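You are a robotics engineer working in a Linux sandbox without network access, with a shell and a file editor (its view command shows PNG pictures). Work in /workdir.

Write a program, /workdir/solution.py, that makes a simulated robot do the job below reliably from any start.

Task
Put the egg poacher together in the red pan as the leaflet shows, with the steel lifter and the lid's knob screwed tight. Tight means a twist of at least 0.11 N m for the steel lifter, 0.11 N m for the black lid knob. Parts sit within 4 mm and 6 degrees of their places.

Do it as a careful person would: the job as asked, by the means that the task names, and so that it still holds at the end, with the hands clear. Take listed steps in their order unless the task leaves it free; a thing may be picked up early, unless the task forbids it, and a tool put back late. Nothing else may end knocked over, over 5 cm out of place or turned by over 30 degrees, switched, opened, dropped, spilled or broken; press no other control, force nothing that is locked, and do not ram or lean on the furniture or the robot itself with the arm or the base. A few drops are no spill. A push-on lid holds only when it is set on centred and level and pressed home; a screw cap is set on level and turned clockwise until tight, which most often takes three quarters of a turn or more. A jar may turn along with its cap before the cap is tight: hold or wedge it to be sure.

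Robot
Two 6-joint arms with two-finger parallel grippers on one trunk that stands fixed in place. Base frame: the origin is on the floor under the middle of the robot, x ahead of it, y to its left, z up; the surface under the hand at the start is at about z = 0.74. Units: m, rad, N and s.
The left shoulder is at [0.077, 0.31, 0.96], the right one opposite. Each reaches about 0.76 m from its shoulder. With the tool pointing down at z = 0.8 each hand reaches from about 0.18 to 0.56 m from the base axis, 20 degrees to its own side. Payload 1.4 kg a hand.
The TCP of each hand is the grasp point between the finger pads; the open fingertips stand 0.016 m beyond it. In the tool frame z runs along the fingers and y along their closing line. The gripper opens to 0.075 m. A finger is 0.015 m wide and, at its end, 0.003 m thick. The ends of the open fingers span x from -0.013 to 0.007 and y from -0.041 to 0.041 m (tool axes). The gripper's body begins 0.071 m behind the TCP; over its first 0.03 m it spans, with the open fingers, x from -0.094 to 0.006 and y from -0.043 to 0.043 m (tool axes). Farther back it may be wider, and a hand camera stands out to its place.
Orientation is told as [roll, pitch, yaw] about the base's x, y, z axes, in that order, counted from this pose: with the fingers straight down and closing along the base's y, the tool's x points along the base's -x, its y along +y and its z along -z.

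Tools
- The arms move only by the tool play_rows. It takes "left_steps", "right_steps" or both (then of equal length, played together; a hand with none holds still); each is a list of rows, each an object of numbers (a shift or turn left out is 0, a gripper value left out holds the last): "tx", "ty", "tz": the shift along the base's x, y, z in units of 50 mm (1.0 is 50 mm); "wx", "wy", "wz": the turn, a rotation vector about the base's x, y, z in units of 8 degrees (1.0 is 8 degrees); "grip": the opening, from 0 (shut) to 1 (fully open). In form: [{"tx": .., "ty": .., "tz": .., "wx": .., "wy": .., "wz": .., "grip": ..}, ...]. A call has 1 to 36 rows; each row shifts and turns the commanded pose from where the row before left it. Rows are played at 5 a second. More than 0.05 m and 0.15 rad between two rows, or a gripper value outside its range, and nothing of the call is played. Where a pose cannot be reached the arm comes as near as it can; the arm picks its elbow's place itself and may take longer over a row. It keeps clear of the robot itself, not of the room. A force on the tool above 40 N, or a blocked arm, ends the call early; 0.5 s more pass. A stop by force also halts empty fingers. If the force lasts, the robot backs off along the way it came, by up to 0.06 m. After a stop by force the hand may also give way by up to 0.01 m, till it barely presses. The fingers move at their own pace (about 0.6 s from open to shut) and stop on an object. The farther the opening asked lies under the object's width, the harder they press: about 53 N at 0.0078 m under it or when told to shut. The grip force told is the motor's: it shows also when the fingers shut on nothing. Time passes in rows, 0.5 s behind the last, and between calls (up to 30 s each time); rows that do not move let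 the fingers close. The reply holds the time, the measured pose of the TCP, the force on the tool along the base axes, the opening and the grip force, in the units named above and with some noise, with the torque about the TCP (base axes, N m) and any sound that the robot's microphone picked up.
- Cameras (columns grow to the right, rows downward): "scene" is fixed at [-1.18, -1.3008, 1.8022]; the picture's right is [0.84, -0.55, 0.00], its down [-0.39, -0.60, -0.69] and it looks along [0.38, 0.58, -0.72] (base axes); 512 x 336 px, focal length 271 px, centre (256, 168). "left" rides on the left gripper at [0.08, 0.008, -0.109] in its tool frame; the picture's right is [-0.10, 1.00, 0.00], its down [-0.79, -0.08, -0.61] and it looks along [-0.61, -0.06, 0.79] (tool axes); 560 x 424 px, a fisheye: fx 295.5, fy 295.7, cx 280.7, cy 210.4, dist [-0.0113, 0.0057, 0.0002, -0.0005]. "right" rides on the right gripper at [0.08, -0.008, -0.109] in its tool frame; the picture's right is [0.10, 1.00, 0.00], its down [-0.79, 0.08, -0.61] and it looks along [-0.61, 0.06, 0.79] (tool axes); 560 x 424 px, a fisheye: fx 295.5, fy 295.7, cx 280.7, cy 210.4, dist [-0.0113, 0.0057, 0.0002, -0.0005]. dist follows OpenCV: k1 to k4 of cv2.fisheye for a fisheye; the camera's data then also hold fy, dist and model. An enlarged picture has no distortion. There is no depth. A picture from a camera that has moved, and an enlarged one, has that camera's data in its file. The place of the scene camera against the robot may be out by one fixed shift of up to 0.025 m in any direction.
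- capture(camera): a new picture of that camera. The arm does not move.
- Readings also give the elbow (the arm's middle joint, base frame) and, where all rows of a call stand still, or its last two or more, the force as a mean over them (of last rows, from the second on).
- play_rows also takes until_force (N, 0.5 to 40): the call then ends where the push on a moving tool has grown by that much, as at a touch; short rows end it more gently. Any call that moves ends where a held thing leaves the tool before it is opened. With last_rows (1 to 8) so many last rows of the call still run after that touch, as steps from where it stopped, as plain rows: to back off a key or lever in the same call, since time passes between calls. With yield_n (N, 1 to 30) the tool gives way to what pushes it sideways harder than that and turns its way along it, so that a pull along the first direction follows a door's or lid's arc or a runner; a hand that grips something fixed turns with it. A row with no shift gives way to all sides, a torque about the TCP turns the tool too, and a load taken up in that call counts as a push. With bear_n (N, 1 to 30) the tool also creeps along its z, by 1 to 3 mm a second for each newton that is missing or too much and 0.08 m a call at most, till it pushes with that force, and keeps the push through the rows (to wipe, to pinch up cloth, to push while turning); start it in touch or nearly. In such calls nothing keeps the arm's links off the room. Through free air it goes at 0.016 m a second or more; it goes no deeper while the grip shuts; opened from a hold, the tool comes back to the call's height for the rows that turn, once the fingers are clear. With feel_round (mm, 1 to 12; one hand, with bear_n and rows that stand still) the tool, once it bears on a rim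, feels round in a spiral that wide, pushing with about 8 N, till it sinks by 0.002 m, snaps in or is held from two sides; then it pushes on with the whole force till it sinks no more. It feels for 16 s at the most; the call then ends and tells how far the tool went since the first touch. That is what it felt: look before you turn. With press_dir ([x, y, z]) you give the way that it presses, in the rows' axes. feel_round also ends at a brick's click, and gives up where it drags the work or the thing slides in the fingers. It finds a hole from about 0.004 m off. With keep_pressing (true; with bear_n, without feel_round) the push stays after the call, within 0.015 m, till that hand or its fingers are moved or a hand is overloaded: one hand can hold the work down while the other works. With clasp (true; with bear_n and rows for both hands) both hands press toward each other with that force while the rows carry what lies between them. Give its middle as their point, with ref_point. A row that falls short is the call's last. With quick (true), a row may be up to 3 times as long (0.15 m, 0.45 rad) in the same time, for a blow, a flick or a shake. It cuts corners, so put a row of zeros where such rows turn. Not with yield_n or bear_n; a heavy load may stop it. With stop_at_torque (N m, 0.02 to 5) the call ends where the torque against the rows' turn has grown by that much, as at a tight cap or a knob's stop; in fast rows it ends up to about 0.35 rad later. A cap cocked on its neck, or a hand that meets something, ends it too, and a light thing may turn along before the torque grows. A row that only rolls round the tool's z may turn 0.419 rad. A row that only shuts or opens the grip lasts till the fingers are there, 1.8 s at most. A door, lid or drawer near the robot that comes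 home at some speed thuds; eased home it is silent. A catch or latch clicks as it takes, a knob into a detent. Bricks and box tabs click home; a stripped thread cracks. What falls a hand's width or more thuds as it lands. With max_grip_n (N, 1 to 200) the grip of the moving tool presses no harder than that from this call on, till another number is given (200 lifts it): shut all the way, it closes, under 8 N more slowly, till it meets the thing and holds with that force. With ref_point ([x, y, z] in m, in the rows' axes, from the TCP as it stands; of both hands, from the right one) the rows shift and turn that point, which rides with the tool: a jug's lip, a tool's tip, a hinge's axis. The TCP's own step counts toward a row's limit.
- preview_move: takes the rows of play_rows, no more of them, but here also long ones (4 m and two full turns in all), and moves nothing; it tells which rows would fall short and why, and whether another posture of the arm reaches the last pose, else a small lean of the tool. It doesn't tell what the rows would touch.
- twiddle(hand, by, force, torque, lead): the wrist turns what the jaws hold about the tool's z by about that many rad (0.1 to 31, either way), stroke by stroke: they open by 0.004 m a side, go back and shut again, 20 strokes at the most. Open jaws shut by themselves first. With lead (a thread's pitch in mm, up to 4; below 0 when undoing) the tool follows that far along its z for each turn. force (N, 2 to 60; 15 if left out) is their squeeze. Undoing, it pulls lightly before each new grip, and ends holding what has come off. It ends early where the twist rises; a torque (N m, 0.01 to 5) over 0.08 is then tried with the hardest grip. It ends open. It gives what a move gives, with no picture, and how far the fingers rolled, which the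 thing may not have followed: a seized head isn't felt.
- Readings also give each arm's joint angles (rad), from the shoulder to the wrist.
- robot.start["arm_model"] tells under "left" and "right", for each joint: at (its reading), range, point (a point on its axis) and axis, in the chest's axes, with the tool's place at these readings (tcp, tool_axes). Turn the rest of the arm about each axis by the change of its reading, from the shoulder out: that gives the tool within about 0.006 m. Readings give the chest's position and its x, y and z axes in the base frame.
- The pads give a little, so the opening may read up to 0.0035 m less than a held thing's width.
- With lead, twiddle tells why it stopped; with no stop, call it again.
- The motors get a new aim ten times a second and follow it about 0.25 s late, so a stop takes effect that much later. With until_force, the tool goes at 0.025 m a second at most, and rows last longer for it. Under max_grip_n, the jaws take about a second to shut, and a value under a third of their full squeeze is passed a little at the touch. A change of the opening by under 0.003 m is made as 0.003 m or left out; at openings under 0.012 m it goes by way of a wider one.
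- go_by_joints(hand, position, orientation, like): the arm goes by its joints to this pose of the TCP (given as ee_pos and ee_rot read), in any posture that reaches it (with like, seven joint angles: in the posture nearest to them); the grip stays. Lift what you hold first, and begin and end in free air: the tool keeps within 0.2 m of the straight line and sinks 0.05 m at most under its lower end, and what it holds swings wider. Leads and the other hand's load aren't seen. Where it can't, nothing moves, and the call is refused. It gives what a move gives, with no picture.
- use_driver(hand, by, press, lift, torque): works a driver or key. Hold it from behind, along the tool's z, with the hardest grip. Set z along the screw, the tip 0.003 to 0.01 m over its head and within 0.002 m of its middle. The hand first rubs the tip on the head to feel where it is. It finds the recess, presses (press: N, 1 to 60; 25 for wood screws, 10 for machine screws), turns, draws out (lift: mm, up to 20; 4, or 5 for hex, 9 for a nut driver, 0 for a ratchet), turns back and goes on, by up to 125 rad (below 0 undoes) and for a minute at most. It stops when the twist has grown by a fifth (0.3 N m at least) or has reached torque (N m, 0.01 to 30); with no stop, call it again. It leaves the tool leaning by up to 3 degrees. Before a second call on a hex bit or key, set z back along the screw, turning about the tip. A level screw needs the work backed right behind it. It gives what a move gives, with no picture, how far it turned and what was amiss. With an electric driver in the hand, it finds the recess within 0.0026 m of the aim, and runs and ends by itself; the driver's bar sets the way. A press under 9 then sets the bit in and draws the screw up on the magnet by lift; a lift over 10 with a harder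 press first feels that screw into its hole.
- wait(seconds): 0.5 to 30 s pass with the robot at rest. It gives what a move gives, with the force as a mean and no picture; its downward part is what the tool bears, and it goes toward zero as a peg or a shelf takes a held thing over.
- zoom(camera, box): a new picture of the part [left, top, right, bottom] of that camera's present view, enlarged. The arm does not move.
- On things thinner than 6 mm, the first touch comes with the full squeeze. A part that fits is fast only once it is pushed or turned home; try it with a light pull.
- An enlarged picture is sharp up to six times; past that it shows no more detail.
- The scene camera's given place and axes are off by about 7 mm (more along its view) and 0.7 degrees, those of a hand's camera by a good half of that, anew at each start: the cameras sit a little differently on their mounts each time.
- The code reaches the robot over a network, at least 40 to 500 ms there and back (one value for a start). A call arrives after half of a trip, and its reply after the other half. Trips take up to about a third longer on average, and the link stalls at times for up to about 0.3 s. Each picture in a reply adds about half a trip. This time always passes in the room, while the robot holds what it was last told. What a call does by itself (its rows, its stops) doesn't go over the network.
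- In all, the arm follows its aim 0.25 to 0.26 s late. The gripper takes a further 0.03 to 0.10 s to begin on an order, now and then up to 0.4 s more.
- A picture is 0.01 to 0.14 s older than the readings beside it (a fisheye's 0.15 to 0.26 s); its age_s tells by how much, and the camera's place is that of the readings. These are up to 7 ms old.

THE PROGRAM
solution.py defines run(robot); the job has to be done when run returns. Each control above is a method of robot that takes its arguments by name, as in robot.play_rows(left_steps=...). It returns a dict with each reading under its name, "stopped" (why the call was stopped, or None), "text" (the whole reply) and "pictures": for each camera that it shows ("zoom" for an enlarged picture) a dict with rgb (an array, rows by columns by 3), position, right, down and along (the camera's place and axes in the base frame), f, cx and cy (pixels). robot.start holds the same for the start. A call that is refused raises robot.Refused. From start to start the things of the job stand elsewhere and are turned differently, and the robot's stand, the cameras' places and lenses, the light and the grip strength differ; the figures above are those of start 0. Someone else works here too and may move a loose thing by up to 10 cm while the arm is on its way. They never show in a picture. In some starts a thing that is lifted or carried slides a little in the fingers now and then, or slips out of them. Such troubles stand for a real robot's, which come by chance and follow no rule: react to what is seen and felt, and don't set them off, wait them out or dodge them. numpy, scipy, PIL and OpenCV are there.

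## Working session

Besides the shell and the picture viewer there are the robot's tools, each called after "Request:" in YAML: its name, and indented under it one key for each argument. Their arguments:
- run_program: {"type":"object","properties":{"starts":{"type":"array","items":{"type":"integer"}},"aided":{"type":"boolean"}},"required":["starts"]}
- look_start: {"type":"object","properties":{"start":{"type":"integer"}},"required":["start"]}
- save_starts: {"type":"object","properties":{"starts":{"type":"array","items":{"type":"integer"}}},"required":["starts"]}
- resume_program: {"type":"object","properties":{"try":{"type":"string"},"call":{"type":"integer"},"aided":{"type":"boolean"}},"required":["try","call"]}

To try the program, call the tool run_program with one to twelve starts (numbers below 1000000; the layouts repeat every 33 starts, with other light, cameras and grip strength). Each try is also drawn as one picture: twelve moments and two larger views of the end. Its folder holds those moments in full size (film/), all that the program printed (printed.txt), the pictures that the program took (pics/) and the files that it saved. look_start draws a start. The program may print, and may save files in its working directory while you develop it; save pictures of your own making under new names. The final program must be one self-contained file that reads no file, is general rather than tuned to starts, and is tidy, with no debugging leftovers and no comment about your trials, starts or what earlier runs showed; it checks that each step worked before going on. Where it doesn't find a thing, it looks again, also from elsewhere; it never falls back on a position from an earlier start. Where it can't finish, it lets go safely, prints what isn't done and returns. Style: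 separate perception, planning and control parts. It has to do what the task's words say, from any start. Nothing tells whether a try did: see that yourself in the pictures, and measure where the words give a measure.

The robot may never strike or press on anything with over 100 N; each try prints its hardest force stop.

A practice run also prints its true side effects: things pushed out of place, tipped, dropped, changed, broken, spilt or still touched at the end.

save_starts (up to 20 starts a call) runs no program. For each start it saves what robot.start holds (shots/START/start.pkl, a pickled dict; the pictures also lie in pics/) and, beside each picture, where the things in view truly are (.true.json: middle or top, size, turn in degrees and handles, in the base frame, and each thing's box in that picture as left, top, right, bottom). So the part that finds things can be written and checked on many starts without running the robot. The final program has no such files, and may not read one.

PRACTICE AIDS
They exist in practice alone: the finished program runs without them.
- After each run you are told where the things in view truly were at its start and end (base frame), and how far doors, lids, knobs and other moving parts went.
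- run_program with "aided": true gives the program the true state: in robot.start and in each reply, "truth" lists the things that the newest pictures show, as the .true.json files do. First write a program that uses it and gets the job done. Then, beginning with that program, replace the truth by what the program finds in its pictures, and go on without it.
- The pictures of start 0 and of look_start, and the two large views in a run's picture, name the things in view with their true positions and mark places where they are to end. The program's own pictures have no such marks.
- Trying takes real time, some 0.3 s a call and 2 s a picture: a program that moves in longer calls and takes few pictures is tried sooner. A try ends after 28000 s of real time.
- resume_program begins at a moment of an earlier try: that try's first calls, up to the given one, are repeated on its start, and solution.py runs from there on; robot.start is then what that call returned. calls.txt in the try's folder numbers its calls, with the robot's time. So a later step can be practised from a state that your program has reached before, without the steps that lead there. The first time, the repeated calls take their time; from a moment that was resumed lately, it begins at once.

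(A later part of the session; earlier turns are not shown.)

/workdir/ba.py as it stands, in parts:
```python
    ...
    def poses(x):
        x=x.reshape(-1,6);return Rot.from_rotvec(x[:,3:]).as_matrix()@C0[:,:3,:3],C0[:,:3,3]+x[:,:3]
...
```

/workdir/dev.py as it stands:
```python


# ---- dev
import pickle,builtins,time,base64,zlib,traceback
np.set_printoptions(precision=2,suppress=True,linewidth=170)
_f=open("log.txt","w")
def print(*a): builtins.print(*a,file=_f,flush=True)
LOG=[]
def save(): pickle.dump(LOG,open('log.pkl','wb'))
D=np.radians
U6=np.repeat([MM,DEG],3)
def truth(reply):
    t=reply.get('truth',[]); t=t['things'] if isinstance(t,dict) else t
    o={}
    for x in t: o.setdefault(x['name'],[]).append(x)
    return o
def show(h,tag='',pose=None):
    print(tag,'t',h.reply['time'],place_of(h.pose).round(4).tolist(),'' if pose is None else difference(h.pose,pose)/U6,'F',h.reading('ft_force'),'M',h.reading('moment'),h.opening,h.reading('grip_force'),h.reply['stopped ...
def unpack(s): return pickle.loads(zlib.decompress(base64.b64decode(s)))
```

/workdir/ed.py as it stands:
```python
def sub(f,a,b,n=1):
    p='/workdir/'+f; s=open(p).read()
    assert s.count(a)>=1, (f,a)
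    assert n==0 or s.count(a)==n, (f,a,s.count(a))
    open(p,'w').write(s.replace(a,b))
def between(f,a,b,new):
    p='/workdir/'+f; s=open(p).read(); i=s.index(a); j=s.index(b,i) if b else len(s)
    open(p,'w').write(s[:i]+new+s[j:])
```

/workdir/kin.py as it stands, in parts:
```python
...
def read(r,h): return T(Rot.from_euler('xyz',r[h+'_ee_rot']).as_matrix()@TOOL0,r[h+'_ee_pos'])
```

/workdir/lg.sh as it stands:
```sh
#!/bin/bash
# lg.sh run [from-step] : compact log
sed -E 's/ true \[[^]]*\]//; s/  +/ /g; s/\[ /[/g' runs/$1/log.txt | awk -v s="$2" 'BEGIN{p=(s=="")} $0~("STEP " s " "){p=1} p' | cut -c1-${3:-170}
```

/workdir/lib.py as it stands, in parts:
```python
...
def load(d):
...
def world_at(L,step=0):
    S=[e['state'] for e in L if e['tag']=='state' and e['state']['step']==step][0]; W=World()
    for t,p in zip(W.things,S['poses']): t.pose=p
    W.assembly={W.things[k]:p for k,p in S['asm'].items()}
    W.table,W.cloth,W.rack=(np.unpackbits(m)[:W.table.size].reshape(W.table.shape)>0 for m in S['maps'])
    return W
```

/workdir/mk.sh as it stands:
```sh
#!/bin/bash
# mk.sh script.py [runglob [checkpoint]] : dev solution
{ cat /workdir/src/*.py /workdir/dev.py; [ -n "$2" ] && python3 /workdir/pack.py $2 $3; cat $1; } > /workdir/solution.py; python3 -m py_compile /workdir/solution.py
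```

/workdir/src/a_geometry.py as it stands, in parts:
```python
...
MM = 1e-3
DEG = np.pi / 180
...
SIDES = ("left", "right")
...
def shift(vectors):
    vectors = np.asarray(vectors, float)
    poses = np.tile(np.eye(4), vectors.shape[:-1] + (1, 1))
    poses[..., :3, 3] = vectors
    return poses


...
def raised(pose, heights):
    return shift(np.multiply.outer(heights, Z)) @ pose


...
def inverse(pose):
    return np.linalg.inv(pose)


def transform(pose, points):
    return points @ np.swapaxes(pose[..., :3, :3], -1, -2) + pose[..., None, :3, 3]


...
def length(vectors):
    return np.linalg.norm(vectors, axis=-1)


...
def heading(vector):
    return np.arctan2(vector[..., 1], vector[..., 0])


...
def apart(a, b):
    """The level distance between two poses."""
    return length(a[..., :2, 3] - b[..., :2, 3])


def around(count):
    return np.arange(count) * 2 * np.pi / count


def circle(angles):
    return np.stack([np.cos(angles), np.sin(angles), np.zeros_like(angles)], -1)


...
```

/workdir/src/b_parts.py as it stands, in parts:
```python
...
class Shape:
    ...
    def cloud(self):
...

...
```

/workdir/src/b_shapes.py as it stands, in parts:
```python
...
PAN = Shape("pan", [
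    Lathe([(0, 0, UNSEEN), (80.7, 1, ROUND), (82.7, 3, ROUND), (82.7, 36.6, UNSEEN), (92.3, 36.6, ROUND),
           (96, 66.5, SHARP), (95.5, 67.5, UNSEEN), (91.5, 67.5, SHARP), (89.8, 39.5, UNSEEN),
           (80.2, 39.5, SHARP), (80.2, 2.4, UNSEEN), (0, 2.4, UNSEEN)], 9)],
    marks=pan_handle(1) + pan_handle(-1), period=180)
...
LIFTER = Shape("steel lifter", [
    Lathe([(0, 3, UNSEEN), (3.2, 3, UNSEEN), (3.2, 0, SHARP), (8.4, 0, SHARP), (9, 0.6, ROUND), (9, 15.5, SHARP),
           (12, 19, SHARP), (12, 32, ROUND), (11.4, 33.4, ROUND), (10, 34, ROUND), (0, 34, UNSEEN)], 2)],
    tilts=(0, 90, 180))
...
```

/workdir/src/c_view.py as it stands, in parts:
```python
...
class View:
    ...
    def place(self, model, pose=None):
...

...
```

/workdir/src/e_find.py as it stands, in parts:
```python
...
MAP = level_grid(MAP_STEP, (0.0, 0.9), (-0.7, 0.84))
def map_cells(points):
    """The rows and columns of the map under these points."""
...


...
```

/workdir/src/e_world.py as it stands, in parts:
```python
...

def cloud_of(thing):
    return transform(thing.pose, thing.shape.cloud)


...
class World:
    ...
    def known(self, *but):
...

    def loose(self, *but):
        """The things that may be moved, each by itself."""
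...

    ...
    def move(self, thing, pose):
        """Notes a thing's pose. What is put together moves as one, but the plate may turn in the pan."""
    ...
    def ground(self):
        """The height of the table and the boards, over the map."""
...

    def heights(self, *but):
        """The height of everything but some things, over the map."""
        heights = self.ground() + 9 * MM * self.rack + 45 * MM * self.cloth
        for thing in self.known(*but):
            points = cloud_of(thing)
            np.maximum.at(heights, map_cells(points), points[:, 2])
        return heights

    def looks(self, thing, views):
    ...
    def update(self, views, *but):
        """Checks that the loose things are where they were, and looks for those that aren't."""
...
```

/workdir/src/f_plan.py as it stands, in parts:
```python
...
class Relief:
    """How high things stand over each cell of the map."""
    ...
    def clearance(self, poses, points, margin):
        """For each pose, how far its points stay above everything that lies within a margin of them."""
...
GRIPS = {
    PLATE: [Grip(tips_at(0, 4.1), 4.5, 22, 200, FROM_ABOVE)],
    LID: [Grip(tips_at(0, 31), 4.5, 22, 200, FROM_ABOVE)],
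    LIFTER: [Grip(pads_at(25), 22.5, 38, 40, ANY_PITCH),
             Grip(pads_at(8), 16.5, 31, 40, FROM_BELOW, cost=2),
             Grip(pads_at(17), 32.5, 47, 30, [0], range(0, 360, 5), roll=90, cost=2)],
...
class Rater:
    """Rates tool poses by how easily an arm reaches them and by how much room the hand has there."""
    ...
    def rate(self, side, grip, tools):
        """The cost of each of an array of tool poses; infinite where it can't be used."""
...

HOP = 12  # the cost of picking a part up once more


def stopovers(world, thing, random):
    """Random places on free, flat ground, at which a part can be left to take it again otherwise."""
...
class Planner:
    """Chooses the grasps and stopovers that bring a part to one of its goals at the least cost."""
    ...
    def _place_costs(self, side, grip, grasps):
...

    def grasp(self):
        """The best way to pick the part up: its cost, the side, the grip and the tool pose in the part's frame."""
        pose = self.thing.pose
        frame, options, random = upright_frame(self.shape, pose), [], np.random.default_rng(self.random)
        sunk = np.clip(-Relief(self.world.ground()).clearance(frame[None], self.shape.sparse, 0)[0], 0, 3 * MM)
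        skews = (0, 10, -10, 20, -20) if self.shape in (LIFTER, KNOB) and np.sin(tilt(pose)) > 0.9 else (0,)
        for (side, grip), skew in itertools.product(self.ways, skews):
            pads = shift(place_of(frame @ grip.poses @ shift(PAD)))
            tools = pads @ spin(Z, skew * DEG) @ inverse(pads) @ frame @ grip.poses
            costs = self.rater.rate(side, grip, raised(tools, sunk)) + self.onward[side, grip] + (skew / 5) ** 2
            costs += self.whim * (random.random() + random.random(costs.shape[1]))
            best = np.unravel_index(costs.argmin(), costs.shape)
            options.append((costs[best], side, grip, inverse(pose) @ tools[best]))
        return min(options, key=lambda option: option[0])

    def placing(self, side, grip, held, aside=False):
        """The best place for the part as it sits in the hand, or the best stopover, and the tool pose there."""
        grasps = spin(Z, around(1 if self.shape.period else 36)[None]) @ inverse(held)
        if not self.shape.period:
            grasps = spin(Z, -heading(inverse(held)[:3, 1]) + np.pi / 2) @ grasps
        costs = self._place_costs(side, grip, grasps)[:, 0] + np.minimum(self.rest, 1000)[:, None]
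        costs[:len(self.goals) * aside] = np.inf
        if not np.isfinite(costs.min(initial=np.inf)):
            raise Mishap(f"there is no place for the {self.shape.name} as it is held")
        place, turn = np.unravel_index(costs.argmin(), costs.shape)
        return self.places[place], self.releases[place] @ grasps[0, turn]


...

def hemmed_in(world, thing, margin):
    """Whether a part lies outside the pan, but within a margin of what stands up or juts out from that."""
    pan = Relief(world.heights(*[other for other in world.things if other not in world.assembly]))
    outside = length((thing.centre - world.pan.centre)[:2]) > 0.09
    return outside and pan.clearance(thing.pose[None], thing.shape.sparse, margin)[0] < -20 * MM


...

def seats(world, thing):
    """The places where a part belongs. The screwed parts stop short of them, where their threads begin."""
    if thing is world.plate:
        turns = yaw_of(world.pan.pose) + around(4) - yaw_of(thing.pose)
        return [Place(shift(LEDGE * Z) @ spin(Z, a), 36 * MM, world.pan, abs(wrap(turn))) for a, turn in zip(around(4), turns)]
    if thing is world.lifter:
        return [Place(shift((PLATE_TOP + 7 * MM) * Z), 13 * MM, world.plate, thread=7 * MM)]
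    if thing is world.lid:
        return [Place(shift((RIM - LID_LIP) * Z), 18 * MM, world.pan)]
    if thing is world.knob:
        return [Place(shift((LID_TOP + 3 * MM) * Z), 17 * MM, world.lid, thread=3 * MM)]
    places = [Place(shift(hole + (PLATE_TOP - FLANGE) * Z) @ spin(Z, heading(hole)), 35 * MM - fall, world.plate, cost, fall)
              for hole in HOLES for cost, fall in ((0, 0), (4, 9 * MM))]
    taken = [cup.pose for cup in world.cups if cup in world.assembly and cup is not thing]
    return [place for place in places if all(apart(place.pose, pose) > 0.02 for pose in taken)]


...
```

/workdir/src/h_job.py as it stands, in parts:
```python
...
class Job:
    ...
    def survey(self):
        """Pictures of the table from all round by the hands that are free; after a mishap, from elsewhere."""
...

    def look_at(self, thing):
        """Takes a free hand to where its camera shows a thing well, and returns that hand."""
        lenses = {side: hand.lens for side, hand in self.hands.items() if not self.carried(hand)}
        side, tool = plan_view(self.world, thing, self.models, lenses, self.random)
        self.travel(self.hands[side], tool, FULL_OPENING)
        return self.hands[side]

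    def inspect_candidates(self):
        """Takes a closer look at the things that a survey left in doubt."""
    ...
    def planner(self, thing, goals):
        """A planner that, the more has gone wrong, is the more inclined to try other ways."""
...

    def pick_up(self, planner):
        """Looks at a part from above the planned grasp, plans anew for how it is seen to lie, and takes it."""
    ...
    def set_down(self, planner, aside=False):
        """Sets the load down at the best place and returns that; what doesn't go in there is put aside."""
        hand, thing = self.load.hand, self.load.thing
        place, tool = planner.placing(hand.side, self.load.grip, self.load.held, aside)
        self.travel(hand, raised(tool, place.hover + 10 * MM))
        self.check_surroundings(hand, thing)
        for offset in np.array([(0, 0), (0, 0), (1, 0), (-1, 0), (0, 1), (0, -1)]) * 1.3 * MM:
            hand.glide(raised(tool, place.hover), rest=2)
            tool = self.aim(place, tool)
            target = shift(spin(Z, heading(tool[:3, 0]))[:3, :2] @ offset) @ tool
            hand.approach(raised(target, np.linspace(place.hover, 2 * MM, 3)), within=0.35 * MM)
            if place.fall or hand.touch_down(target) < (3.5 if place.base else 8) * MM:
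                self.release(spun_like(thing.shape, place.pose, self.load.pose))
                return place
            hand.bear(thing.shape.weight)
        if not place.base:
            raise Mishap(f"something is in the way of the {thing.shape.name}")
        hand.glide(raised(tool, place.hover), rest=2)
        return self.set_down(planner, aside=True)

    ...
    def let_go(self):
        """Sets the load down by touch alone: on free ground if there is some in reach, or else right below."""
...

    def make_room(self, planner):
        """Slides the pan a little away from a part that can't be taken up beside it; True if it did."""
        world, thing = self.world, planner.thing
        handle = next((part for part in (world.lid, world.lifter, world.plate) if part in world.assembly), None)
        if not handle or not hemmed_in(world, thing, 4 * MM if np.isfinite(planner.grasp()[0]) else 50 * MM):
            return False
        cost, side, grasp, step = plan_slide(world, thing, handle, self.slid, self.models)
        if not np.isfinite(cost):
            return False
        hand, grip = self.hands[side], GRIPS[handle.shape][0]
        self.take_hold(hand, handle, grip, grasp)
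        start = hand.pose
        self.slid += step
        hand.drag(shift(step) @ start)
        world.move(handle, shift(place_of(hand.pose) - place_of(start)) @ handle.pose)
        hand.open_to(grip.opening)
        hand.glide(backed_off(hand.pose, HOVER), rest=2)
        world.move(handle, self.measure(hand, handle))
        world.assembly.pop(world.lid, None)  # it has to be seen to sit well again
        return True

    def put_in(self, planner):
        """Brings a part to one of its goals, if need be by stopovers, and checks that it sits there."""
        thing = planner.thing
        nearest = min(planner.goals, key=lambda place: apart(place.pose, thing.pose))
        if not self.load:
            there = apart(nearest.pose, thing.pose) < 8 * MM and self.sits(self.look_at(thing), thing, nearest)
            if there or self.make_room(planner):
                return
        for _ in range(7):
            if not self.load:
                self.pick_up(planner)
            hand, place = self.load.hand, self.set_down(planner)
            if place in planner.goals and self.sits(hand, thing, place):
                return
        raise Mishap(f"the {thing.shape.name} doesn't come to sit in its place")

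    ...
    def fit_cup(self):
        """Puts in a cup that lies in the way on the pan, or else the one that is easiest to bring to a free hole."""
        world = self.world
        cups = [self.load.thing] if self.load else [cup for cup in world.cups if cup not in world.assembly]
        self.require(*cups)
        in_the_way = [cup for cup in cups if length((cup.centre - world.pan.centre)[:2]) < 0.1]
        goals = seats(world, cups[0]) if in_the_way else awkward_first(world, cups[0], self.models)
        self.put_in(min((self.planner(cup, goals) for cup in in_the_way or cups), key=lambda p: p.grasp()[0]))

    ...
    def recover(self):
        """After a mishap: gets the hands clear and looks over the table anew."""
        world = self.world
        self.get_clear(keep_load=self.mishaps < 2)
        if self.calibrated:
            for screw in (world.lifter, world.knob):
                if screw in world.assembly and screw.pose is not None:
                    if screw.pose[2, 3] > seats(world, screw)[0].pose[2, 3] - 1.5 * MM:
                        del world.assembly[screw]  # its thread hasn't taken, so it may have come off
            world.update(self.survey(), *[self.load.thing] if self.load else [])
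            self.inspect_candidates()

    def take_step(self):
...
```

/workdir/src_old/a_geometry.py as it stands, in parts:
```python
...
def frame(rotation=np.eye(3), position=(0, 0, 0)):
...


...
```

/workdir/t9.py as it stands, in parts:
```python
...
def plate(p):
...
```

```bash
cd /workdir; ./lg.sh 030_start14 8 | sed -n '1,95p' | cut -c1-150; cat lib.py | head -70; cat sh.py
```

```text
[610 923s] STEP 8 put a cup in m0 cpu 121 mem 520
[610 923s] PICK cup [0.262, -0.119, 0.768] y-52 t19 cost 11.4
 #112 fit cup s0.81 moved [0. 0. 0. 0. -0. -0.] y-52.8 t19.0 y-55 t19 err [5.8 4.4 -0.7]
 #113 refind cup s0.81 [0.26, -0.118, 0.767] y-53 t19 y-55 t19 err [5.8 4.4 -0.7]
 #114 fit cup s0.76 moved [0.7 -0.1 -0.5 0.3 0.1 -1.2] y-54.1 t19.0 y-55 t19 err [6.5 4.3 -1.2]
 approached [0.3 -0.3 0. 0.1 -0. 0.2] F [-0.1 0.2 0.1]
 #115 held cup s0.72 moved [-0.2 0.1 0.3 1. 0. -0. ] y-54.2 t18.7 y-56 t19 err [7.7 3.2 -0.4]
 picked right grip0 pitch 34 w 0.0152 F [0.3 0.2 -0.1] q [0.49 -0.08 2.56 0.53 -0.47 -1.73]
 placing stop [0.346, -0.07, 0.75] tilt 0 q [0.64 0.21 2.48 -0.11 -0.05 -0.01]
 #117 held cup s0.71 moved [0.1 -0.3 -0.5 -0. 0.1 -0.1] y-140.7 t0.1 y-143 t1 err [6.8 6.9 -1.5]
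 approached [0.7 0.3 0.6 -0. 0.2 -0.2] F [-0.7 -0.2 0.2]
 down -1.3 [-0.2 -0.4 -0.3 -0.2 0.1 0.1] F [0.4 -0.5 -0.9]
[666 998s] PICK cup [0.346, -0.07, 0.773] y-140 t0 cost 5.1
 #119 fit cup s0.74 moved [-0. -0. 0. -0. 0. 0.] y-141.8 t0.4 y-142 t0 err [5.9 2.8 -1. ]
 #120 refind cup s0.74 [0.345, -0.074, 0.772] y-142 t0 y-142 t0 err [5.9 2.8 -1. ]
 #121 fit cup s0.71 moved [-0.5 1.4 -0. 0.5 -0.2 -0.2] y-142.0 t0.2 y-142 t0 err [5.4 3.9 -1. ]
 approached [0.3 -0.1 0.1 -0. -0.1 0. ] F [0. -0.1 0.1]
 #122 held cup s0.73 moved [1.2 1.6 0.8 0.2 0.1 -0.7] y-142.8 t0.8 y-146 t1 err [7.4 3.1 -0.4]
 picked left grip0 pitch -5 w 0.0154 F [0.4 -0.8 -0.9] q [-0.87 0.89 1.16 1.1 0.09 -1.5 ]
 placing stop [0.354, -0.05, 0.75] tilt 0 q [-0.87 1.03 1.02 1.17 0.03 -0.31]
 #124 held cup s0.69 moved [0.1 -0.4 -0.2 0.1 0.1 -0.4] y148.9 t0.4 y146 t1 err [7.7 4.6 -0.7]
 approached [-0.2 0.2 -0.1 0.1 -0.1 0. ] F [-0.3 0.1 1. ]
 down -1.3 [-0.1 0. -1. 0.1 -0. 0.1] F [0.2 0.2 0. ]
[725 1071s] PICK cup [0.354, -0.05, 0.773] y149 t0 cost 4.4
 #126 fit cup s0.80 moved [0. 0. -0. 0. -0. 0.] y147.0 t0.4 y146 t0 err [7.1 2.9 -0.7]
 #127 refind cup s0.80 [0.354, -0.051, 0.772] y147 t0 y146 t0 err [7.1 2.9 -0.7]
 #128 fit cup s0.78 moved [-0.2 0.6 0. 0. 0.4 -0.1] y146.9 t0.1 y146 t0 err [7. 3.5 -0.7]
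 approached [-0.3 0.2 -1. 0.2 0.3 -0. ] F [-0.1 -0.5 -0.2]
 #129 held cup s0.65 moved [0.6 -0.1 -0.5 0.2 -0.3 0.2] y146.7 t0.4 y146 t0 err [7.1 4. -1.1]
 picked left grip0 pitch -1 w 0.0154 F [-0.2 -0.2 -1. ] q [-0.88 0.9 1.11 1.13 0. -0.26]
 placing stop [0.354, -0.05, 0.75] tilt 0 q [-0.88 0.94 1.17 1.03 0.01 -0.31]
 #131 held cup s0.69 moved [0.3 0.2 0.2 -0.1 -0.1 -0. ] y149.6 t0.1 y149 t0 err [7.9 3.5 -1.2]
 approached [-0.2 0.3 0.3 0.1 0.2 -0.2] F [0.2 -0.4 0. ]
 down -0.8 [0.4 -0.5 1.3 0. 0. 0.1] F [-1.3 0.3 -0.7]
[785 1136s] PICK cup [0.354, -0.05, 0.773] y149 t0 cost 4.4
 #133 fit cup s0.81 moved [-0. 0. -0. 0. 0. 0.] y149.7 t0.4 y149 t0 err [7.2 2.8 -1.2]
 #134 refind cup s0.81 [0.354, -0.051, 0.772] y150 t0 y149 t0 err [7.2 2.8 -1.2]
 #135 fit cup s0.77 moved [-1.3 -0.6 -0.1 0. 0.1 -0.3] y149.4 t0.3 y149 t0 err [6. 2.2 -1.3]
 approached [-0.2 -0.4 0.7 -0.2 0. 0.1] F [0.1 -0.6 0.2]
 #136 held cup s0.65 moved [1.4 0.7 0.5 0. -0.7 0.3] y149.7 t0.7 y150 t0 err [8.1 3.6 -0.6]
 picked left grip0 pitch -1 w 0.0154 F [0.5 -0.3 -1.1] q [-0.89 0.91 1.12 1.12 0. -0.31]
 placing stop [0.354, -0.05, 0.75] tilt 0 q [-0.88 0.95 1.17 1.03 0.01 -0.3 ]
 #138 held cup s0.69 moved [-0.8 -0.8 0.5 -0. -0.1 0.4] y149.6 t0.2 y150 t0 err [6.7 3.6 -0.4]
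 approached [-0.6 0.7 -0.7 -0.1 -0.2 0. ] F [-0.2 -0.1 -0.2]
 down -0.7 [-0.3 0.4 -0.4 0.1 -0.1 0.1] F [0.6 -0.4 -0.3]
[838 1195s] PICK cup [0.354, -0.05, 0.773] y149 t0 cost 4.4
 #140 fit cup s0.81 moved [0. -0. -0. -0. -0. 0.] y150.2 t0.4 y150 t0 err [7.9 3.1 -1. ]
 #141 refind cup s0.81 [0.355, -0.049, 0.772] y150 t0 y150 t0 err [7.9 3.1 -1. ]
 #142 fit cup s0.79 moved [-0.1 -0. -0. -0. 0.1 0.2] y150.4 t0.4 y150 t0 err [7.9 3.1 -1. ]
 approached [0.3 -0.5 1. -0. 0.3 -0. ] F [-0.4 0.9 -0.8]
 #143 held cup s0.70 moved [-0.4 0.4 -0.2 0.2 -0.1 -0.3] y150.2 t0.4 y149 t0 err [7.9 4. -1.1]
 picked left grip0 pitch -0 w 0.0152 F [0.2 -0.3 0.2] q [-0.88 0.9 1.12 1.12 -0. -0.32]
 placing goal [0.452, 0.161, 0.755] tilt 0 q [-0.32 0.74 1.54 0.86 -0. -1.11]
 watch lid knob 0.75
 #145 held cup s0.73 moved [-0.7 -0.1 0.5 -0. -0. -0.3] y-132.9 t0.0 y-134 t0 err [3.3 7.2 -0.1]
 #146 fit cup plate s0.70 moved [0.7 -0.6 -0.8 0.3 0.1 0.4] y2.6 t0.4 y-89 t0 err [3.8 8.1 -0.8]
 approached [0.3 0. -0.5 0.1 0.1 0.3] F [0.2 0.2 0.3]
 down 1.2 [0. 0.3 1.2 -0. -0.2 -0. ] F [-0.6 -0.1 1.3]
 #147 fit cup plate s0.65 moved [-0.2 0.4 0.1 -0.4 -0.7 -1.3] y1.2 t0.8 y-89 t0 err [2.5 8.5 -0.8]
 #148 fit cup s0.77 moved [-0.1 0.5 1.1 -0.1 -0.1 -0.6] y-133.1 t0.1 y-134 t0 err [2.8 6.6 -0.3]
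 MISFIT cup [0.9 -0.7 1.1 -0.1 -0.1 0.7]
[897 1260s] STEP 9 check the cups m0 cpu 140 mem 520
 look_at pan left [0.423, 0.26, 0.99] q [-0.1 0.24 1.51 1.12 0.22 0.69]
 #150 fit pan s0.71 moved [0.4 -0.1 1.3 0.3 -0.2 -0. ] y1.3 t0.4 y-90 t0 err [2.8 7.2 0.3]
 #151 fit cup plate s0.75 moved [0.4 -2.2 -0.6 0.7 0.3 0.9] y2.1 t0.7 y-89 t0 err [3.4 6.1 -0.1]
 #152 fit cup s0.78 moved [-0.6 0.6 0.3 -0.2 -0.1 -0.2] y-43.0 t0.2 y-45 t0 err [4.4 7.8 -0.4]
 #153 fit cup s0.79 moved [0.6 0.7 0.1 -0.4 0.1 -0.4] y-133.3 t0.4 y-134 t0 err [3.8 5.3 -0.6]
 #154 fit cup s0.86 moved [0.1 -0.4 0.7 -0. -0. -1.2] y135.9 t0.0 y135 t0 err [2.7 6. -0. ]
 #155 fit cup s0.78 moved [0.3 -0.4 0.2 0. -0.1 0.5] y47.6 t0.1 y46 t0 err [2.7 7.6 -0.5]
[903 1266s] STEP 10 put the lid on m0 cpu 145 mem 520
 #157 fit steel lifter s0.72 moved [-0.4 -2.4 0.2 0.3 0. 0. ] y2.1 t0.3 y58 t0 err [2.7 6. 0.3]
 approached [-0.1 -0.3 -0.8 0.1 -0.1 -0. ] F [-0.4 0.4 -0.8]
 DRAGGED [3. -2.7 0.1 -0.8 -0.7 -0.1] F [-1.1 -0.1 0.5]
 #158 fit steel lifter s0.73 moved [0.7 0.2 0.1 0.3 0. -0. ] y2.1 t0.3 y57 t0 err [2.9 8.1 0.5]
[925 1303s] STEP 11 put the lid on m0 cpu 147 mem 520
[925 1303s] PICK glass lid [0.586, -0.141, 0.772] y0 t6 cost 5.6
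 #161 fit glass lid s0.69 moved [-0. -0. 0. 0. -0. -0.] y-0.0 t6.8 y-2 t6 err [9.4 12.2 -0.2]
 #162 refind glass lid s0.69 [0.586, -0.141, 0.772] y-0 t7 y-2 t6 err [9.4 12.2 -0.2]
 #163 fit glass lid s0.62 moved [0.7 -0.6 -0.4 0.1 -0.1 -0.1] y-0.1 t6.8 y-2 t6 err [10.1 11.6 -0.6]
 approached [0.5 -0.1 -0.4 0.3 -0.3 0.1] F [-0.2 0.7 -1.1]
 #164 held glass lid s0.59 moved [0.1 0.4 -0.3 0.2 -0.2 -0. ] y-0.1 t7.8 y-2 t8 err [10.1 12.3 -0.5]
 picked right grip0 pitch 50 w 0.0048 F [-0.1 0.5 -3.1] q [0.25 0.72 1.62 0.1 -0.05 0.04]
 placing goal [0.482, 0.221, 0.802] tilt 0 q [0.86 1.11 0.86 0.33 -0.04 0.01]
 #166 held glass lid s0.62 moved [-0.5 0.1 0.3 0.1 0. 0. ] y35.3 t0.4 y34 t0 err [-0.9 11.2 2.5]
 #167 fit pan s0.60 moved [-3.6 5.7 2.2 -0. -0.3 -0.3] y1.0 t0.3 y-91 t0 err [-1. 15. 2.8]
 approached [2.3 1.9 4.7 0.7 -0.4 0.1] F [3. 1.5 3.6]
 down 3.3 [1.8 2.4 4.1 0.5 -0.4 -0.2] F [-1.8 -3.2 5.8]
 #168 fit pan s0.68 moved [-0.8 -5.5 -0.3 -0.5 0.4 0.6] y1.6 t0.6 y-91 t0 err [-1.4 9.8 2.6]
 #169 fit glass lid s0.60 moved [1.8 2.3 3.8 2.6 -0.7 0. ] y34.8 t2.7 y34 t3 err [-1.3 10.2 1.5]
 MISFIT glass lid [2.6 7.7 4.1 2.6 -0.7 0. ]
[987 1379s] PICK glass lid [0.48, 0.228, 0.83] y35 t3 cost 0.1
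 #171 fit glass lid s0.80 moved [0. 0. 0. -0. 0. 0.] y34.8 t3.3 y34 t3 err [2.6 6. -0.5]
 #172 refind glass lid s0.80 [0.484, 0.224, 0.828] y35 t3 y34 t3 err [2.6 6. -0.5]
 #173 fit glass lid s0.76 moved [0.4 0.4 -0.2 -0.1 -0. -0. ] y34.7 t3.2 y34 t3 err [2.9 6.5 -0.7]
 approached [0.3 0.3 -0.2 -0. -0.4 0.1] F [-0.4 0.1 0.2]
import glob,pickle,time,sys
exec(compile(''.join(open(f).read() for f in sorted(glob.glob('/workdir/src/*.py'))),'src','exec'))
np.set_printoptions(precision=2,suppress=True,linewidth=170)
_R=np.eye(4);_R[:3,:3]=Rotation.from_matrix(np.array([[0,1,0],[-0.7907,0,-0.6122],[-0.6122,0,0.7907]]).T).as_matrix()
MOUNT={h:shift((0.0801,s*0.0078,-0.1093))@spin(Z,s*np.radians(5.6))@_R for h,s in (('left',1),('right',-1))}
U6=np.repeat([MM,DEG],3)
def draw(view,items,size=None,crop=None):
    im=np.uint8(np.clip(255*(view.rgb/255)**0.75,0,255))[...,::-1].copy()
    k=2 if crop is None else 4
    im=cv2.resize(im,None,fx=k,fy=k,interpolation=cv2.INTER_CUBIC)
    for shape,pose in items:
        p,t=shape.outline(pose,view.eye); ok=view.sees(p)
        for (u,v),o in zip(view.project(p),ok): cv2.circle(im,(int(((u+.5)*k-.5)*8),int(((v+.5)*k-.5)*8)),20,(255,0,255) if o else (255,128,0),-1,cv2.LINE_AA,3)
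    if crop is not None:
        u,v=view.project(np.array(crop[0]))*k; r=crop[1]/length(np.array(crop[0])-view.eye)*view.f*k
        im=cv2.warpAffine(im,np.array([[1,0,r-u],[0,1,r-v]]),(int(2*r),int(2*r)))
    im=im[::-1,::-1]
    if size:
        s=size/max(im.shape[:2]); im=cv2.resize(im,None,fx=s,fy=s,interpolation=cv2.INTER_AREA)
        im=cv2.copyMakeBorder(im,0,size-im.shape[0],0,size-im.shape[1],0)
    return np.ascontiguousarray(im)
def sheet(ims,cols,name='v/a.png'):
    ims=list(ims)
    while len(ims)%cols: ims.append(ims[0]*0)
    cv2.imwrite(name,np.vstack([np.hstack(ims[i:i+cols]) for i in range(0,len(ims),cols)]))
def label(im,t): cv2.putText(im,t,(3,16),0,.55,(0,255,255),1,cv2.LINE_AA); return im
SH={s.name:s for s in (PAN,PLATE,LIFTER,CUP,LID,KNOB,BOARD)}
def dec(p): return dict(p,rgb=cv2.imdecode(p['rgb'],1)) if p['rgb'].ndim<3 else p
def load(d):
    L=pickle.load(open(d+'/log.pkl','rb'))
    cal=[e for e in L if e['tag']=='cal'][0]
    models={s:ArmModel(s,*cal['models'][s]) for s in SIDES}
    V=[]
    for e in L:
        if e['tag']=='survey':
            v=View(dec(e['pic']),models[e['side']],e['opening']);v.place(models[e['side']],e['pose']);V.append(v)
    for s in SIDES:
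        if any(v.side==s for v in V): balance([v for v in V if v.side==s])
    return V,models,L
def true_things(n):
    import json
    o={}
    for cam in ('scene','left','right'):
        for f in glob.glob('/workdir/shots/%d/**/*%s.true.json'%(n%33,cam),recursive=True):
            t=json.load(open(f)); t=t['things'] if isinstance(t,dict) else t
            for x in t: o[(x['name'],tuple(np.round(x.get('centre',[0,0,0]),2)))]=x
    return list(o.values())
def world(d):
    W=World(); P,W.table,W.cloth=pickle.load(open(d+'/world.pkl','rb'))
    for x,p in zip(W.things,P): x.pose=p
    return W
def gauge(W,t):
    a=[];b=[]
    for x,n in [(W.pan,'red poacher pan'),(W.plate,'cup plate'),(W.lid,'glass lid')]+[(c,'poaching cup') for c in W.cups]:
        c=x.shape.centre(x.pose); y=min(t[n],key=lambda y:length(c-y['centre'])); a.append(y['centre'][:2]); b.append(c[:2])
    M=cv2.estimateAffinePartial2D(np.array(a)*1000,np.array(b)*1000,method=cv2.LMEDS)[0]
    return lambda p:np.r_[M[:,:2]@p[:2]+M[:,2]/1000,p[2]]
def world_at(L,step=0):
    S=[e['state'] for e in L if e['tag']=='state' and e['state']['step']==step][0]; W=World()
    for t,p in zip(W.things,S['poses']): t.pose=p
    W.assembly={W.things[k]:p for k,p in S['asm'].items()}
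    W.table,W.cloth,W.rack=(np.unpackbits(m)[:W.table.size].reshape(W.table.shape)>0 for m in S['maps'])
    return W
from lib import *
import re
d=sorted(glob.glob('runs/*'))[-1] if sys.argv[1]=='-' else glob.glob('runs/%s*'%sys.argv[1])[0]
L=pickle.load(open(d+'/log.pkl','rb'))
cal=[e for e in L if e['tag']=='cal'][0]
models={s:ArmModel(s,*cal['models'][s]) for s in SIDES}
SH={s.name:s for s in (PAN,PLATE,LIFTER,CUP,LID,KNOB,BOARD)}
def view(i):
    e=L[i];v=View(dec(e['pic']),models[e['side']],e['opening']);v.place(models[e['side']],e['pose']);return v
if __name__=='__main__':
    a=sys.argv[2]
    if re.fullmatch(r'[\d,:]+',a): idx=[i for t in a.split(',') for i in (range(*map(int,t.split(':'))) if ':' in t else [int(t)]) if i<len(L) and 'pic' in L[i]]
    else: idx=[i for i,e in enumerate(L) if 'pic' in e and re.fullmatch(a,e['tag'])]
    n=len(idx);cols=int(sys.argv[3]) if len(sys.argv)>3 else (3 if n<=6 else 4 if n<=12 else 6); size=min(560,1600//cols)
    sheet([label(draw(view(i),[(SH[k],p) for k,p in L[i].get('items',[])],size),'%d %s'%(i,L[i]['tag'])) for i in idx],cols); print(idx)
```

```bash
cd /workdir; cp -r src src_old5; cat > /tmp/e1.py <<'EOF'
from ed import *
F='src/f_plan.py'; J='src/h_job.py'
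sub(F,'''    def grasp(self):
        """The best way to pick the part up: its cost, the side, the grip and the tool pose in the part's frame."""
        pose = self.thing.pose
''','''    def grasp(self, heights=None):
        """The best way to pick the part up: its cost, the side, the grip and the tool pose in the part's frame.

        With heights, it is for surroundings that are changed so.
        """
        pose, rater = self.thing.pose, self.rater if heights is None else Rater(heights, self.rater.models)
''')
sub(F,'costs = self.rater.rate(side, grip, raised(tools, sunk))','costs = rater.rate(side, grip, raised(tools, sunk))')
sub(F,'''        costs = self._place_costs(side, grip, grasps)[:, 0] + np.minimum(self.rest, 1000)[:, None]
''','''        costs = self._place_costs(side, grip, shift(LENIENCE)[:, None] @ grasps).min(1)
        costs += np.minimum(self.rest, 1000)[:, None]
''')
sub(F,'''HOP = 12  # the cost of picking a part up once more
''','''HOP = 12  # the cost of picking a part up once more
LENIENCE = np.r_[[0 * Z], circle(around(4)) + Z] * 1.2 * MM  # a part in the hand may go where it all but fits
''')
between(F,'def hemmed_in(','def seats(','''def overhung(thing, pan):
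    """Whether a part lies so close under the rim or a handle of a pan that it can't be lifted straight up."""
    points = transform(pan, PAN.cloud[length(PAN.cloud[:, :2]) > 90 * MM])
    relief = Relief(piled(np.zeros(MAP.shape[:2]), points))
    return not thing.shape.large and relief.clearance(thing.pose[None], thing.shape.sparse, 4 * MM)[0] < -20 * MM


def plan_slide(planner, handle, slid):
    """How to slide the pan by a handle so that a part beside it can be taken: the cost, side, grasp and shift.

    Together with the shift by which it has been slid so far, the pan stays near its place.
    It may push small parts along, but nothing else.
    """
    world, models, grip = planner.world, planner.rater.models, GRIPS[handle.shape][0]
    here, there = Rater(world.heights(handle), models), Rater(world.heights(planner.thing, *world.assembly), models)
    firm = Relief(world.heights(*world.assembly, *world.cups, world.lifter, world.knob))
    tools, options = handle.pose @ grip.poses, [(np.inf, None, None, None)]
    for step in 30 * MM * circle(heading(world.pan.centre - planner.thing.centre) + np.arange(-90, 91, 15) * DEG):
        pan = shift(step) @ world.pan.pose
        gaps = [relief.clearance(pan[None], PAN.sparse, 4 * MM)[0] for relief in (firm, there.relief)]
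        if length(slid + step) < 32 * MM and gaps[0] > -4 * MM and not overhung(planner.thing, pan):
            after = planner.grasp(piled(there.relief.heights, transform(pan, PAN.cloud)))[0] + 30 * (gaps[1] < -4 * MM)
            for side in SIDES:
                costs = here.rate(side, grip, tools) + there.rate(side, grip, shift(step) @ tools) + after
                options.append((costs.min(), side, grip.poses.reshape(-1, 4, 4)[costs.argmin()], step))
    return min(options, key=lambda option: option[0])


''')
W='src/e_world.py'
sub(W,'''def cloud_of(thing):''','''def piled(heights, points):
    """A map of heights with some points added."""
    heights = heights.copy()
    np.maximum.at(heights, map_cells(points), points[:, 2])
    return heights


def cloud_of(thing):''')
sub(W,'''        heights = self.ground() + 9 * MM * self.rack + 45 * MM * self.cloth
        for thing in self.known(*but):
            points = cloud_of(thing)
            np.maximum.at(heights, map_cells(points), points[:, 2])
        return heights
''','''        heights = self.ground() + 9 * MM * self.rack + 45 * MM * self.cloth
        return functools.reduce(piled, map(cloud_of, self.known(*but)), heights)
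''')
between(J,'    def make_room(','        hand, grip = self.hands[side], GRIPS[handle.shape][0]','''    def make_room(self, planner):
        """Puts a neighbour aside or slides the pan away, if a part can't be taken up otherwise; True if it did."""
        world, thing = self.world, planner.thing
        covered = overhung(thing, world.pan.pose)
        if np.isfinite(planner.grasp()[0]) and not covered:
            return False
        for other in [] if covered else world.loose(thing, world.pan):
            if other.pose is not None and np.isfinite(planner.grasp(world.heights(thing, other))[0]):
                places = [p for p in stopovers(world, other, self.random) if apart(p.pose, thing.pose) > 0.15]
                aside = self.planner(other, places[:30])
                self.pick_up(aside)
                self.set_down(aside)
                return True
        handles = [part for part in (world.lid, world.lifter, world.plate) if part in world.assembly]
        return bool(handles) and self.slide_pan(planner, handles[0])

    def slide_pan(self, planner, handle):
        """Slides the pan a little, by a part that is in it, away from a loose part; False if that is no use."""
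        world = self.world
        cost, side, grasp, step = plan_slide(planner, handle, self.slid)
        if not np.isfinite(cost):
            return False
''')
sub(J,'''        world.assembly.pop(world.lid, None)  # it has to be seen to sit well again
''','''        world.assembly.pop(world.lid, None)  # it has to be seen to sit well again
        self.look_round()
''')
sub(J,'''            world.update(self.survey(), *[self.load.thing] if self.load else [])
            self.inspect_candidates()
''','''            self.look_round()
''')
sub(J,'''    def look_at(self, thing):''','''    def look_round(self):
        """Finds anew where the loose things lie."""
        self.world.update(self.survey(), *[self.load.thing] if self.load else [])
        self.inspect_candidates()

    def look_at(self, thing):''')
sub(J,'''        if not self.load:
            there = apart''','''        if self.load and self.load.thing is not thing:
            self.let_go()
        if not self.load:
            there = apart''')
sub(J,'''        cups = [self.load.thing] if self.load else [cup for cup in world.cups if cup not in world.assembly]
''','''        cups = [cup for cup in world.cups if cup not in world.assembly]
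        cups = [self.load.thing] if self.load and self.load.thing in cups else cups
''')
sub(J,'(3.5 if place.base else 8)','(2.5 if place.base else 8)')
EOF
PYTHONPATH=. python3 /tmp/e1.py; cat t18.py
```

```text
from lib import *
def synth(n,rnd):
    T=true_things(n); W=World(); by={}
    for t in T: by.setdefault(t['name'],[]).append(t)
    def put(x,t,yaw=None):
        lean=t['tilt']*DEG; yaw=t['yaw']*DEG if yaw is None else yaw
        turn=spin(Z,rnd.uniform(0,7))@spin(Y,lean)@spin(Z,rnd.uniform(0,7)) if lean else spin(Z,yaw)
        x.pose=shift(t['centre'])@turn@shift(-x.shape.middle)
    t=by['red poacher pan'][0]; put(W.pan,t,(t['yaw']+90)*DEG); px=t['centre'][0]
    put(W.plate,by['cup plate'][0]); put(W.lid,dict(by['glass lid'][0],tilt=0)); put(W.knob,by['black lid knob'][0]); put(W.lifter,by['steel lifter'][0])
    for c,t in zip(W.cups,by['poaching cup']): put(c,t)
    for b,k in zip(W.boards,('grey draining board','cream draining board')):
        t=by.get(k,[dict(centre=place_of(W.pan.pose)+[-0.045,0.3 if 'grey' in k else -0.3,0],yaw=0)])[0]; b.pose=shift(np.r_[t['centre'][:2],0.74])@spin(Z,t['yaw']*DEG)
    t=by.get('leaflet',[dict(centre=[px+.24,W.pan.pose[1,3],0],yaw=-90)])[0]
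    W.leaflet.pose=shift(np.r_[t['centre'][:2],0.74])@spin(Z,(t['yaw']+90)*DEG)@shift((-0.085,0,0))
    W.table=(MAP[...,0]>W.boards[0].pose[0,3]-0.19)&(abs(MAP[...,1]-W.pan.pose[1,3])<0.65)
    W.rack=shadow(cloud_of(W.plate)); W.cloth=(MAP[...,1]<W.pan.pose[1,3]-0.46)&(MAP[...,0]>px)&~shadow(cloud_of(W.lid),0.02)
    g=Relief(W.ground())
    for x in [W.lifter,W.knob]+W.cups:
        x.pose=raised(x.pose,max(0,-g.clearance(x.pose[None],x.shape.cloud,0)[0]))
    return W
models={s:ArmModel(s,MOUNT[s]) for s in SIDES}
def pinfo(side,T):
    q=models[side].joints(T); return 'e%.1f'%q[2]
def bring(W,x,goals,P=None):
    out=''
    for hop in range(5):
        P=P or Planner(W,x,goals,models,np.random.default_rng(hop))
        c,side,grip,g=P.grasp()
        if not np.isfinite(c): return out+' FAIL',None
        place,T=P.placing(side,grip,inverse(g))
        pts=np.vstack([grip.fingers,grip.body,transform(inverse(g),x.shape.sparse)])
        try: r=route(models[side],W.heights(x),models[side].joints(backed_off(x.pose@g,HOVER)),raised(T,place.hover),pts); top=models[side].tool(r)[:,2,3].max()
        except Mishap: top=9
        out+='%s%d%s:%d%s '%(side[0],GRIPS[x.shape].index(grip),'f'*(place.fall>0),c,'' if top<0.94 else '^%.2f'%top)
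        x.pose=spun_like(x.shape,place.pose,T@inverse(g))
        if place in goals: return out,place
    return out+' LOOP',None
def screw(W,x):
    try: side,st=plan_strokes(W,x,models); return '[%s%d p%d]'%(side[0],5*len(st)-5,round(180-tilt(st[0])/DEG))
    except Mishap: return '[NOSCREW]'
if __name__=='__main__':
  for n in map(int,sys.argv[1:]):
    t0=time.time(); W=synth(n,np.random.default_rng(n)); o='%d: '%n
    def do(x,P=None):
        P=P or Planner(W,x,seats(W,x),models,np.random.default_rng(0)); pre=''
        h=next((p for p in (W.lid,W.lifter,W.plate) if p in W.assembly),None)
        if h and hemmed_in(W,x,4*MM if np.isfinite(P.grasp()[0]) else 50*MM):
            c,side,g,step=plan_slide(W,x,h,np.zeros(3),models); pre='SLIDE %s %.0f %s '%(side,c,step)
            if side: W.move(h,shift(step)@h.pose); P=Planner(W,x,P.goals,models,np.random.default_rng(0))
        s,pl=bring(W,x,P.goals,P); s=pre+s
        if pl: W.mount(x,pl.pose)
        return s
    o+='P '+do(W.plate)+'| S '+do(W.lifter)+screw(W,W.lifter); cups=list(W.cups)
    while cups:
        goals=awkward_first(W,cups[0],models)
        P=[Planner(W,c,goals,models,np.random.default_rng(0)) for c in cups]; k=np.argmin([p.grasp()[0] for p,c in zip(P,cups)])
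        o+='| c '+do(cups.pop(k),P[k])
    o+='| L '+do(W.lid)+'| K '+do(W.knob)+screw(W,W.knob)
    print(o,round(time.time()-t0),flush=True)
```

```bash
cd /workdir; export OMP_NUM_THREADS=1 OPENBLAS_NUM_THREADS=1; python3 - <<'EOF'
import re
s=open('t18.py').read()
s=s.replace("""        if h and hemmed_in(W,x,4*MM if np.isfinite(P.grasp()[0]) else 50*MM):
            c,side,g,step=plan_slide(W,x,h,np.zeros(3),models);""","""        if h and (overhung(x,W.pan.pose) or not np.isfinite(P.grasp()[0])):
            c,side,g,step=plan_slide(P,h,np.zeros(3));""")
open('t18.py','w').write(s)
EOF
cat > t36.py <<'EOF'
from lib import *
V,models,L=load('runs/030_start6')
W=world_at(L,5); t=time.time()
P=Planner(W,W.lifter,seats(W,W.lifter),models,np.random.default_rng(0)); print(P.grasp()[0],overhung(W.lifter,W.pan.pose),time.time()-t)
c,side,g,step=plan_slide(P,W.plate,np.zeros(3)); print(c,side,step*1000,time.time()-t)
W.move(W.plate,shift(step)@W.plate.pose)
P=Planner(W,W.lifter,seats(W,W.lifter),models,np.random.default_rng(0)); c,side,grip,g=P.grasp(); print(c,side,GRIPS[LIFTER].index(grip))
t=time.time(); print(P.placing(side,grip,inverse(g))[0].pose[:3,3],time.time()-t)
EOF
python3 t36.py & python3 t18.py 6 30 14; wait
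```

```text
inf True 1.3929073810577393
66.46846180822746 left [ -9.25 -28.54   0.  ] 2.8839733600616455
36.699225051090735 left 0
[0.34 0.61 0.75] 0.01684737205505371
6: P l0:0 | S l0:33 l0:16 l0:0 [l140 p5]| c l0:4 | c l0:5 | c l0f:8 | c r0:18 l0:5 | L r0:2 | K SLIDE left 37 [-0.01  0.03  0.  ] r1:37 l0:15 l0:0 [l140 p5] 23
30: P l0:0 | S l0:38 l0:16 l0:0 [l140 p20]| c l0:4 | c l0:5 | c l0:6 | c l0f:9 | L l0:3 | K SLIDE left 39 [-0.02  0.02  0.  ] r1:40 l0:15 l0:0 [l140 p15] 25
14: P l0:0 | S l0:33 l0:16 l0:0 [l140 p5]| c l0:4 | c l0:5 | c l0:5 | c l0f:10 | L r0:3 | K l2:41 r0:15 l0:0 [l140 p5] 23
```

```bash
cd /workdir; cat pack.py; ./mk.sh e/full.py 030_start6 4; sed -n '160,164p' runs/030_start6/calls.txt | cut -c1-150
```

```text
import pickle,zlib,base64,sys,glob
d=glob.glob('runs/'+sys.argv[1])[0]
L=pickle.load(open(d+'/log.pkl','rb')); S=[e['state'] for e in L if e['tag']=='state' and e['state']['step']==int(sys.argv[2])][0]
print('STATE=unpack(%r)'%base64.b64encode(zlib.compress(pickle.dumps(S))).decode()); print(d,'call',S['call'],file=sys.stderr)
160 306.8 s play_rows
161 310.1 s play_rows
162 310.2 s zoom
163 313.8 s play_rows
164 314.6 s play_rowsruns/030_start6 call 162
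```

Request:
resume_program:
  try: "030_start6"
  call: 162
  aided: true

```text
start 6: the program ran to its end; ended at 2161 s after 1112 calls; force stops 0; side effects: none; picture: runs/031_start6/film.png
truly, at the start (base frame, m): red poacher pan middle [0.475, 0.157, 0.774], turned -93.0 degrees; cup plate middle [0.459, 0.48, 0.767], turned -88.0 degrees; poaching cup middle [0.266, 0.241, 0.763], turned -164.0 degrees; poaching cup middle [0.273, 0.368, 0.773], turned 21.0 degrees; poaching cup middle [0.324, -0.014, 0.773], turned -127.0 degrees; poaching cup middle [0.295, -0.191, 0.773], turned 65.0 degrees; glass lid middle [0.517, -0.201, 0.773], turned -94.0 degrees; steel lifter middle [0.472, 0.368, 0.762], turned -172.0 degrees; black lid knob middle [0.529, 0.052, 0.757], turned -46.0 degrees; cream draining board middle [0.439, -0.155, 0.745], turned -90.0 degrees; grey draining board middle [0.412, 0.431, 0.749], turned -88.0 degrees
truly, at the end (base frame, m): red poacher pan middle [0.454, 0.151, 0.774], turned -93.0 degrees; cup plate middle [0.454, 0.153, 0.788], turned -93.0 degrees; poaching cup middle [0.419, 0.19, 0.778], turned 133.0 degrees; poaching cup middle [0.487, 0.115, 0.778], turned -48.0 degrees; poaching cup middle [0.417, 0.12, 0.778], turned -139.0 degrees; poaching cup middle [0.49, 0.187, 0.778], turned 42.0 degrees; glass lid middle [0.455, 0.152, 0.824], turned -59.0 degrees; steel lifter middle [0.454, 0.153, 0.799], turned -179.0 degrees; black lid knob middle [0.455, 0.152, 0.848], turned 157.0 degrees; grey draining board middle [0.413, 0.431, 0.749], turned -88.0 degrees; cream draining board middle [0.439, -0.155, 0.745], turned -90.0 degrees; napkin middle [0.627, -0.42, 0.763], its own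 corners [[0.633, -0.435, 0.741], [0.69, -0.501, 0.745], [0.702, -0.429, 0.771], [0.507, -0.333, 0.743]], 23% lying open
```

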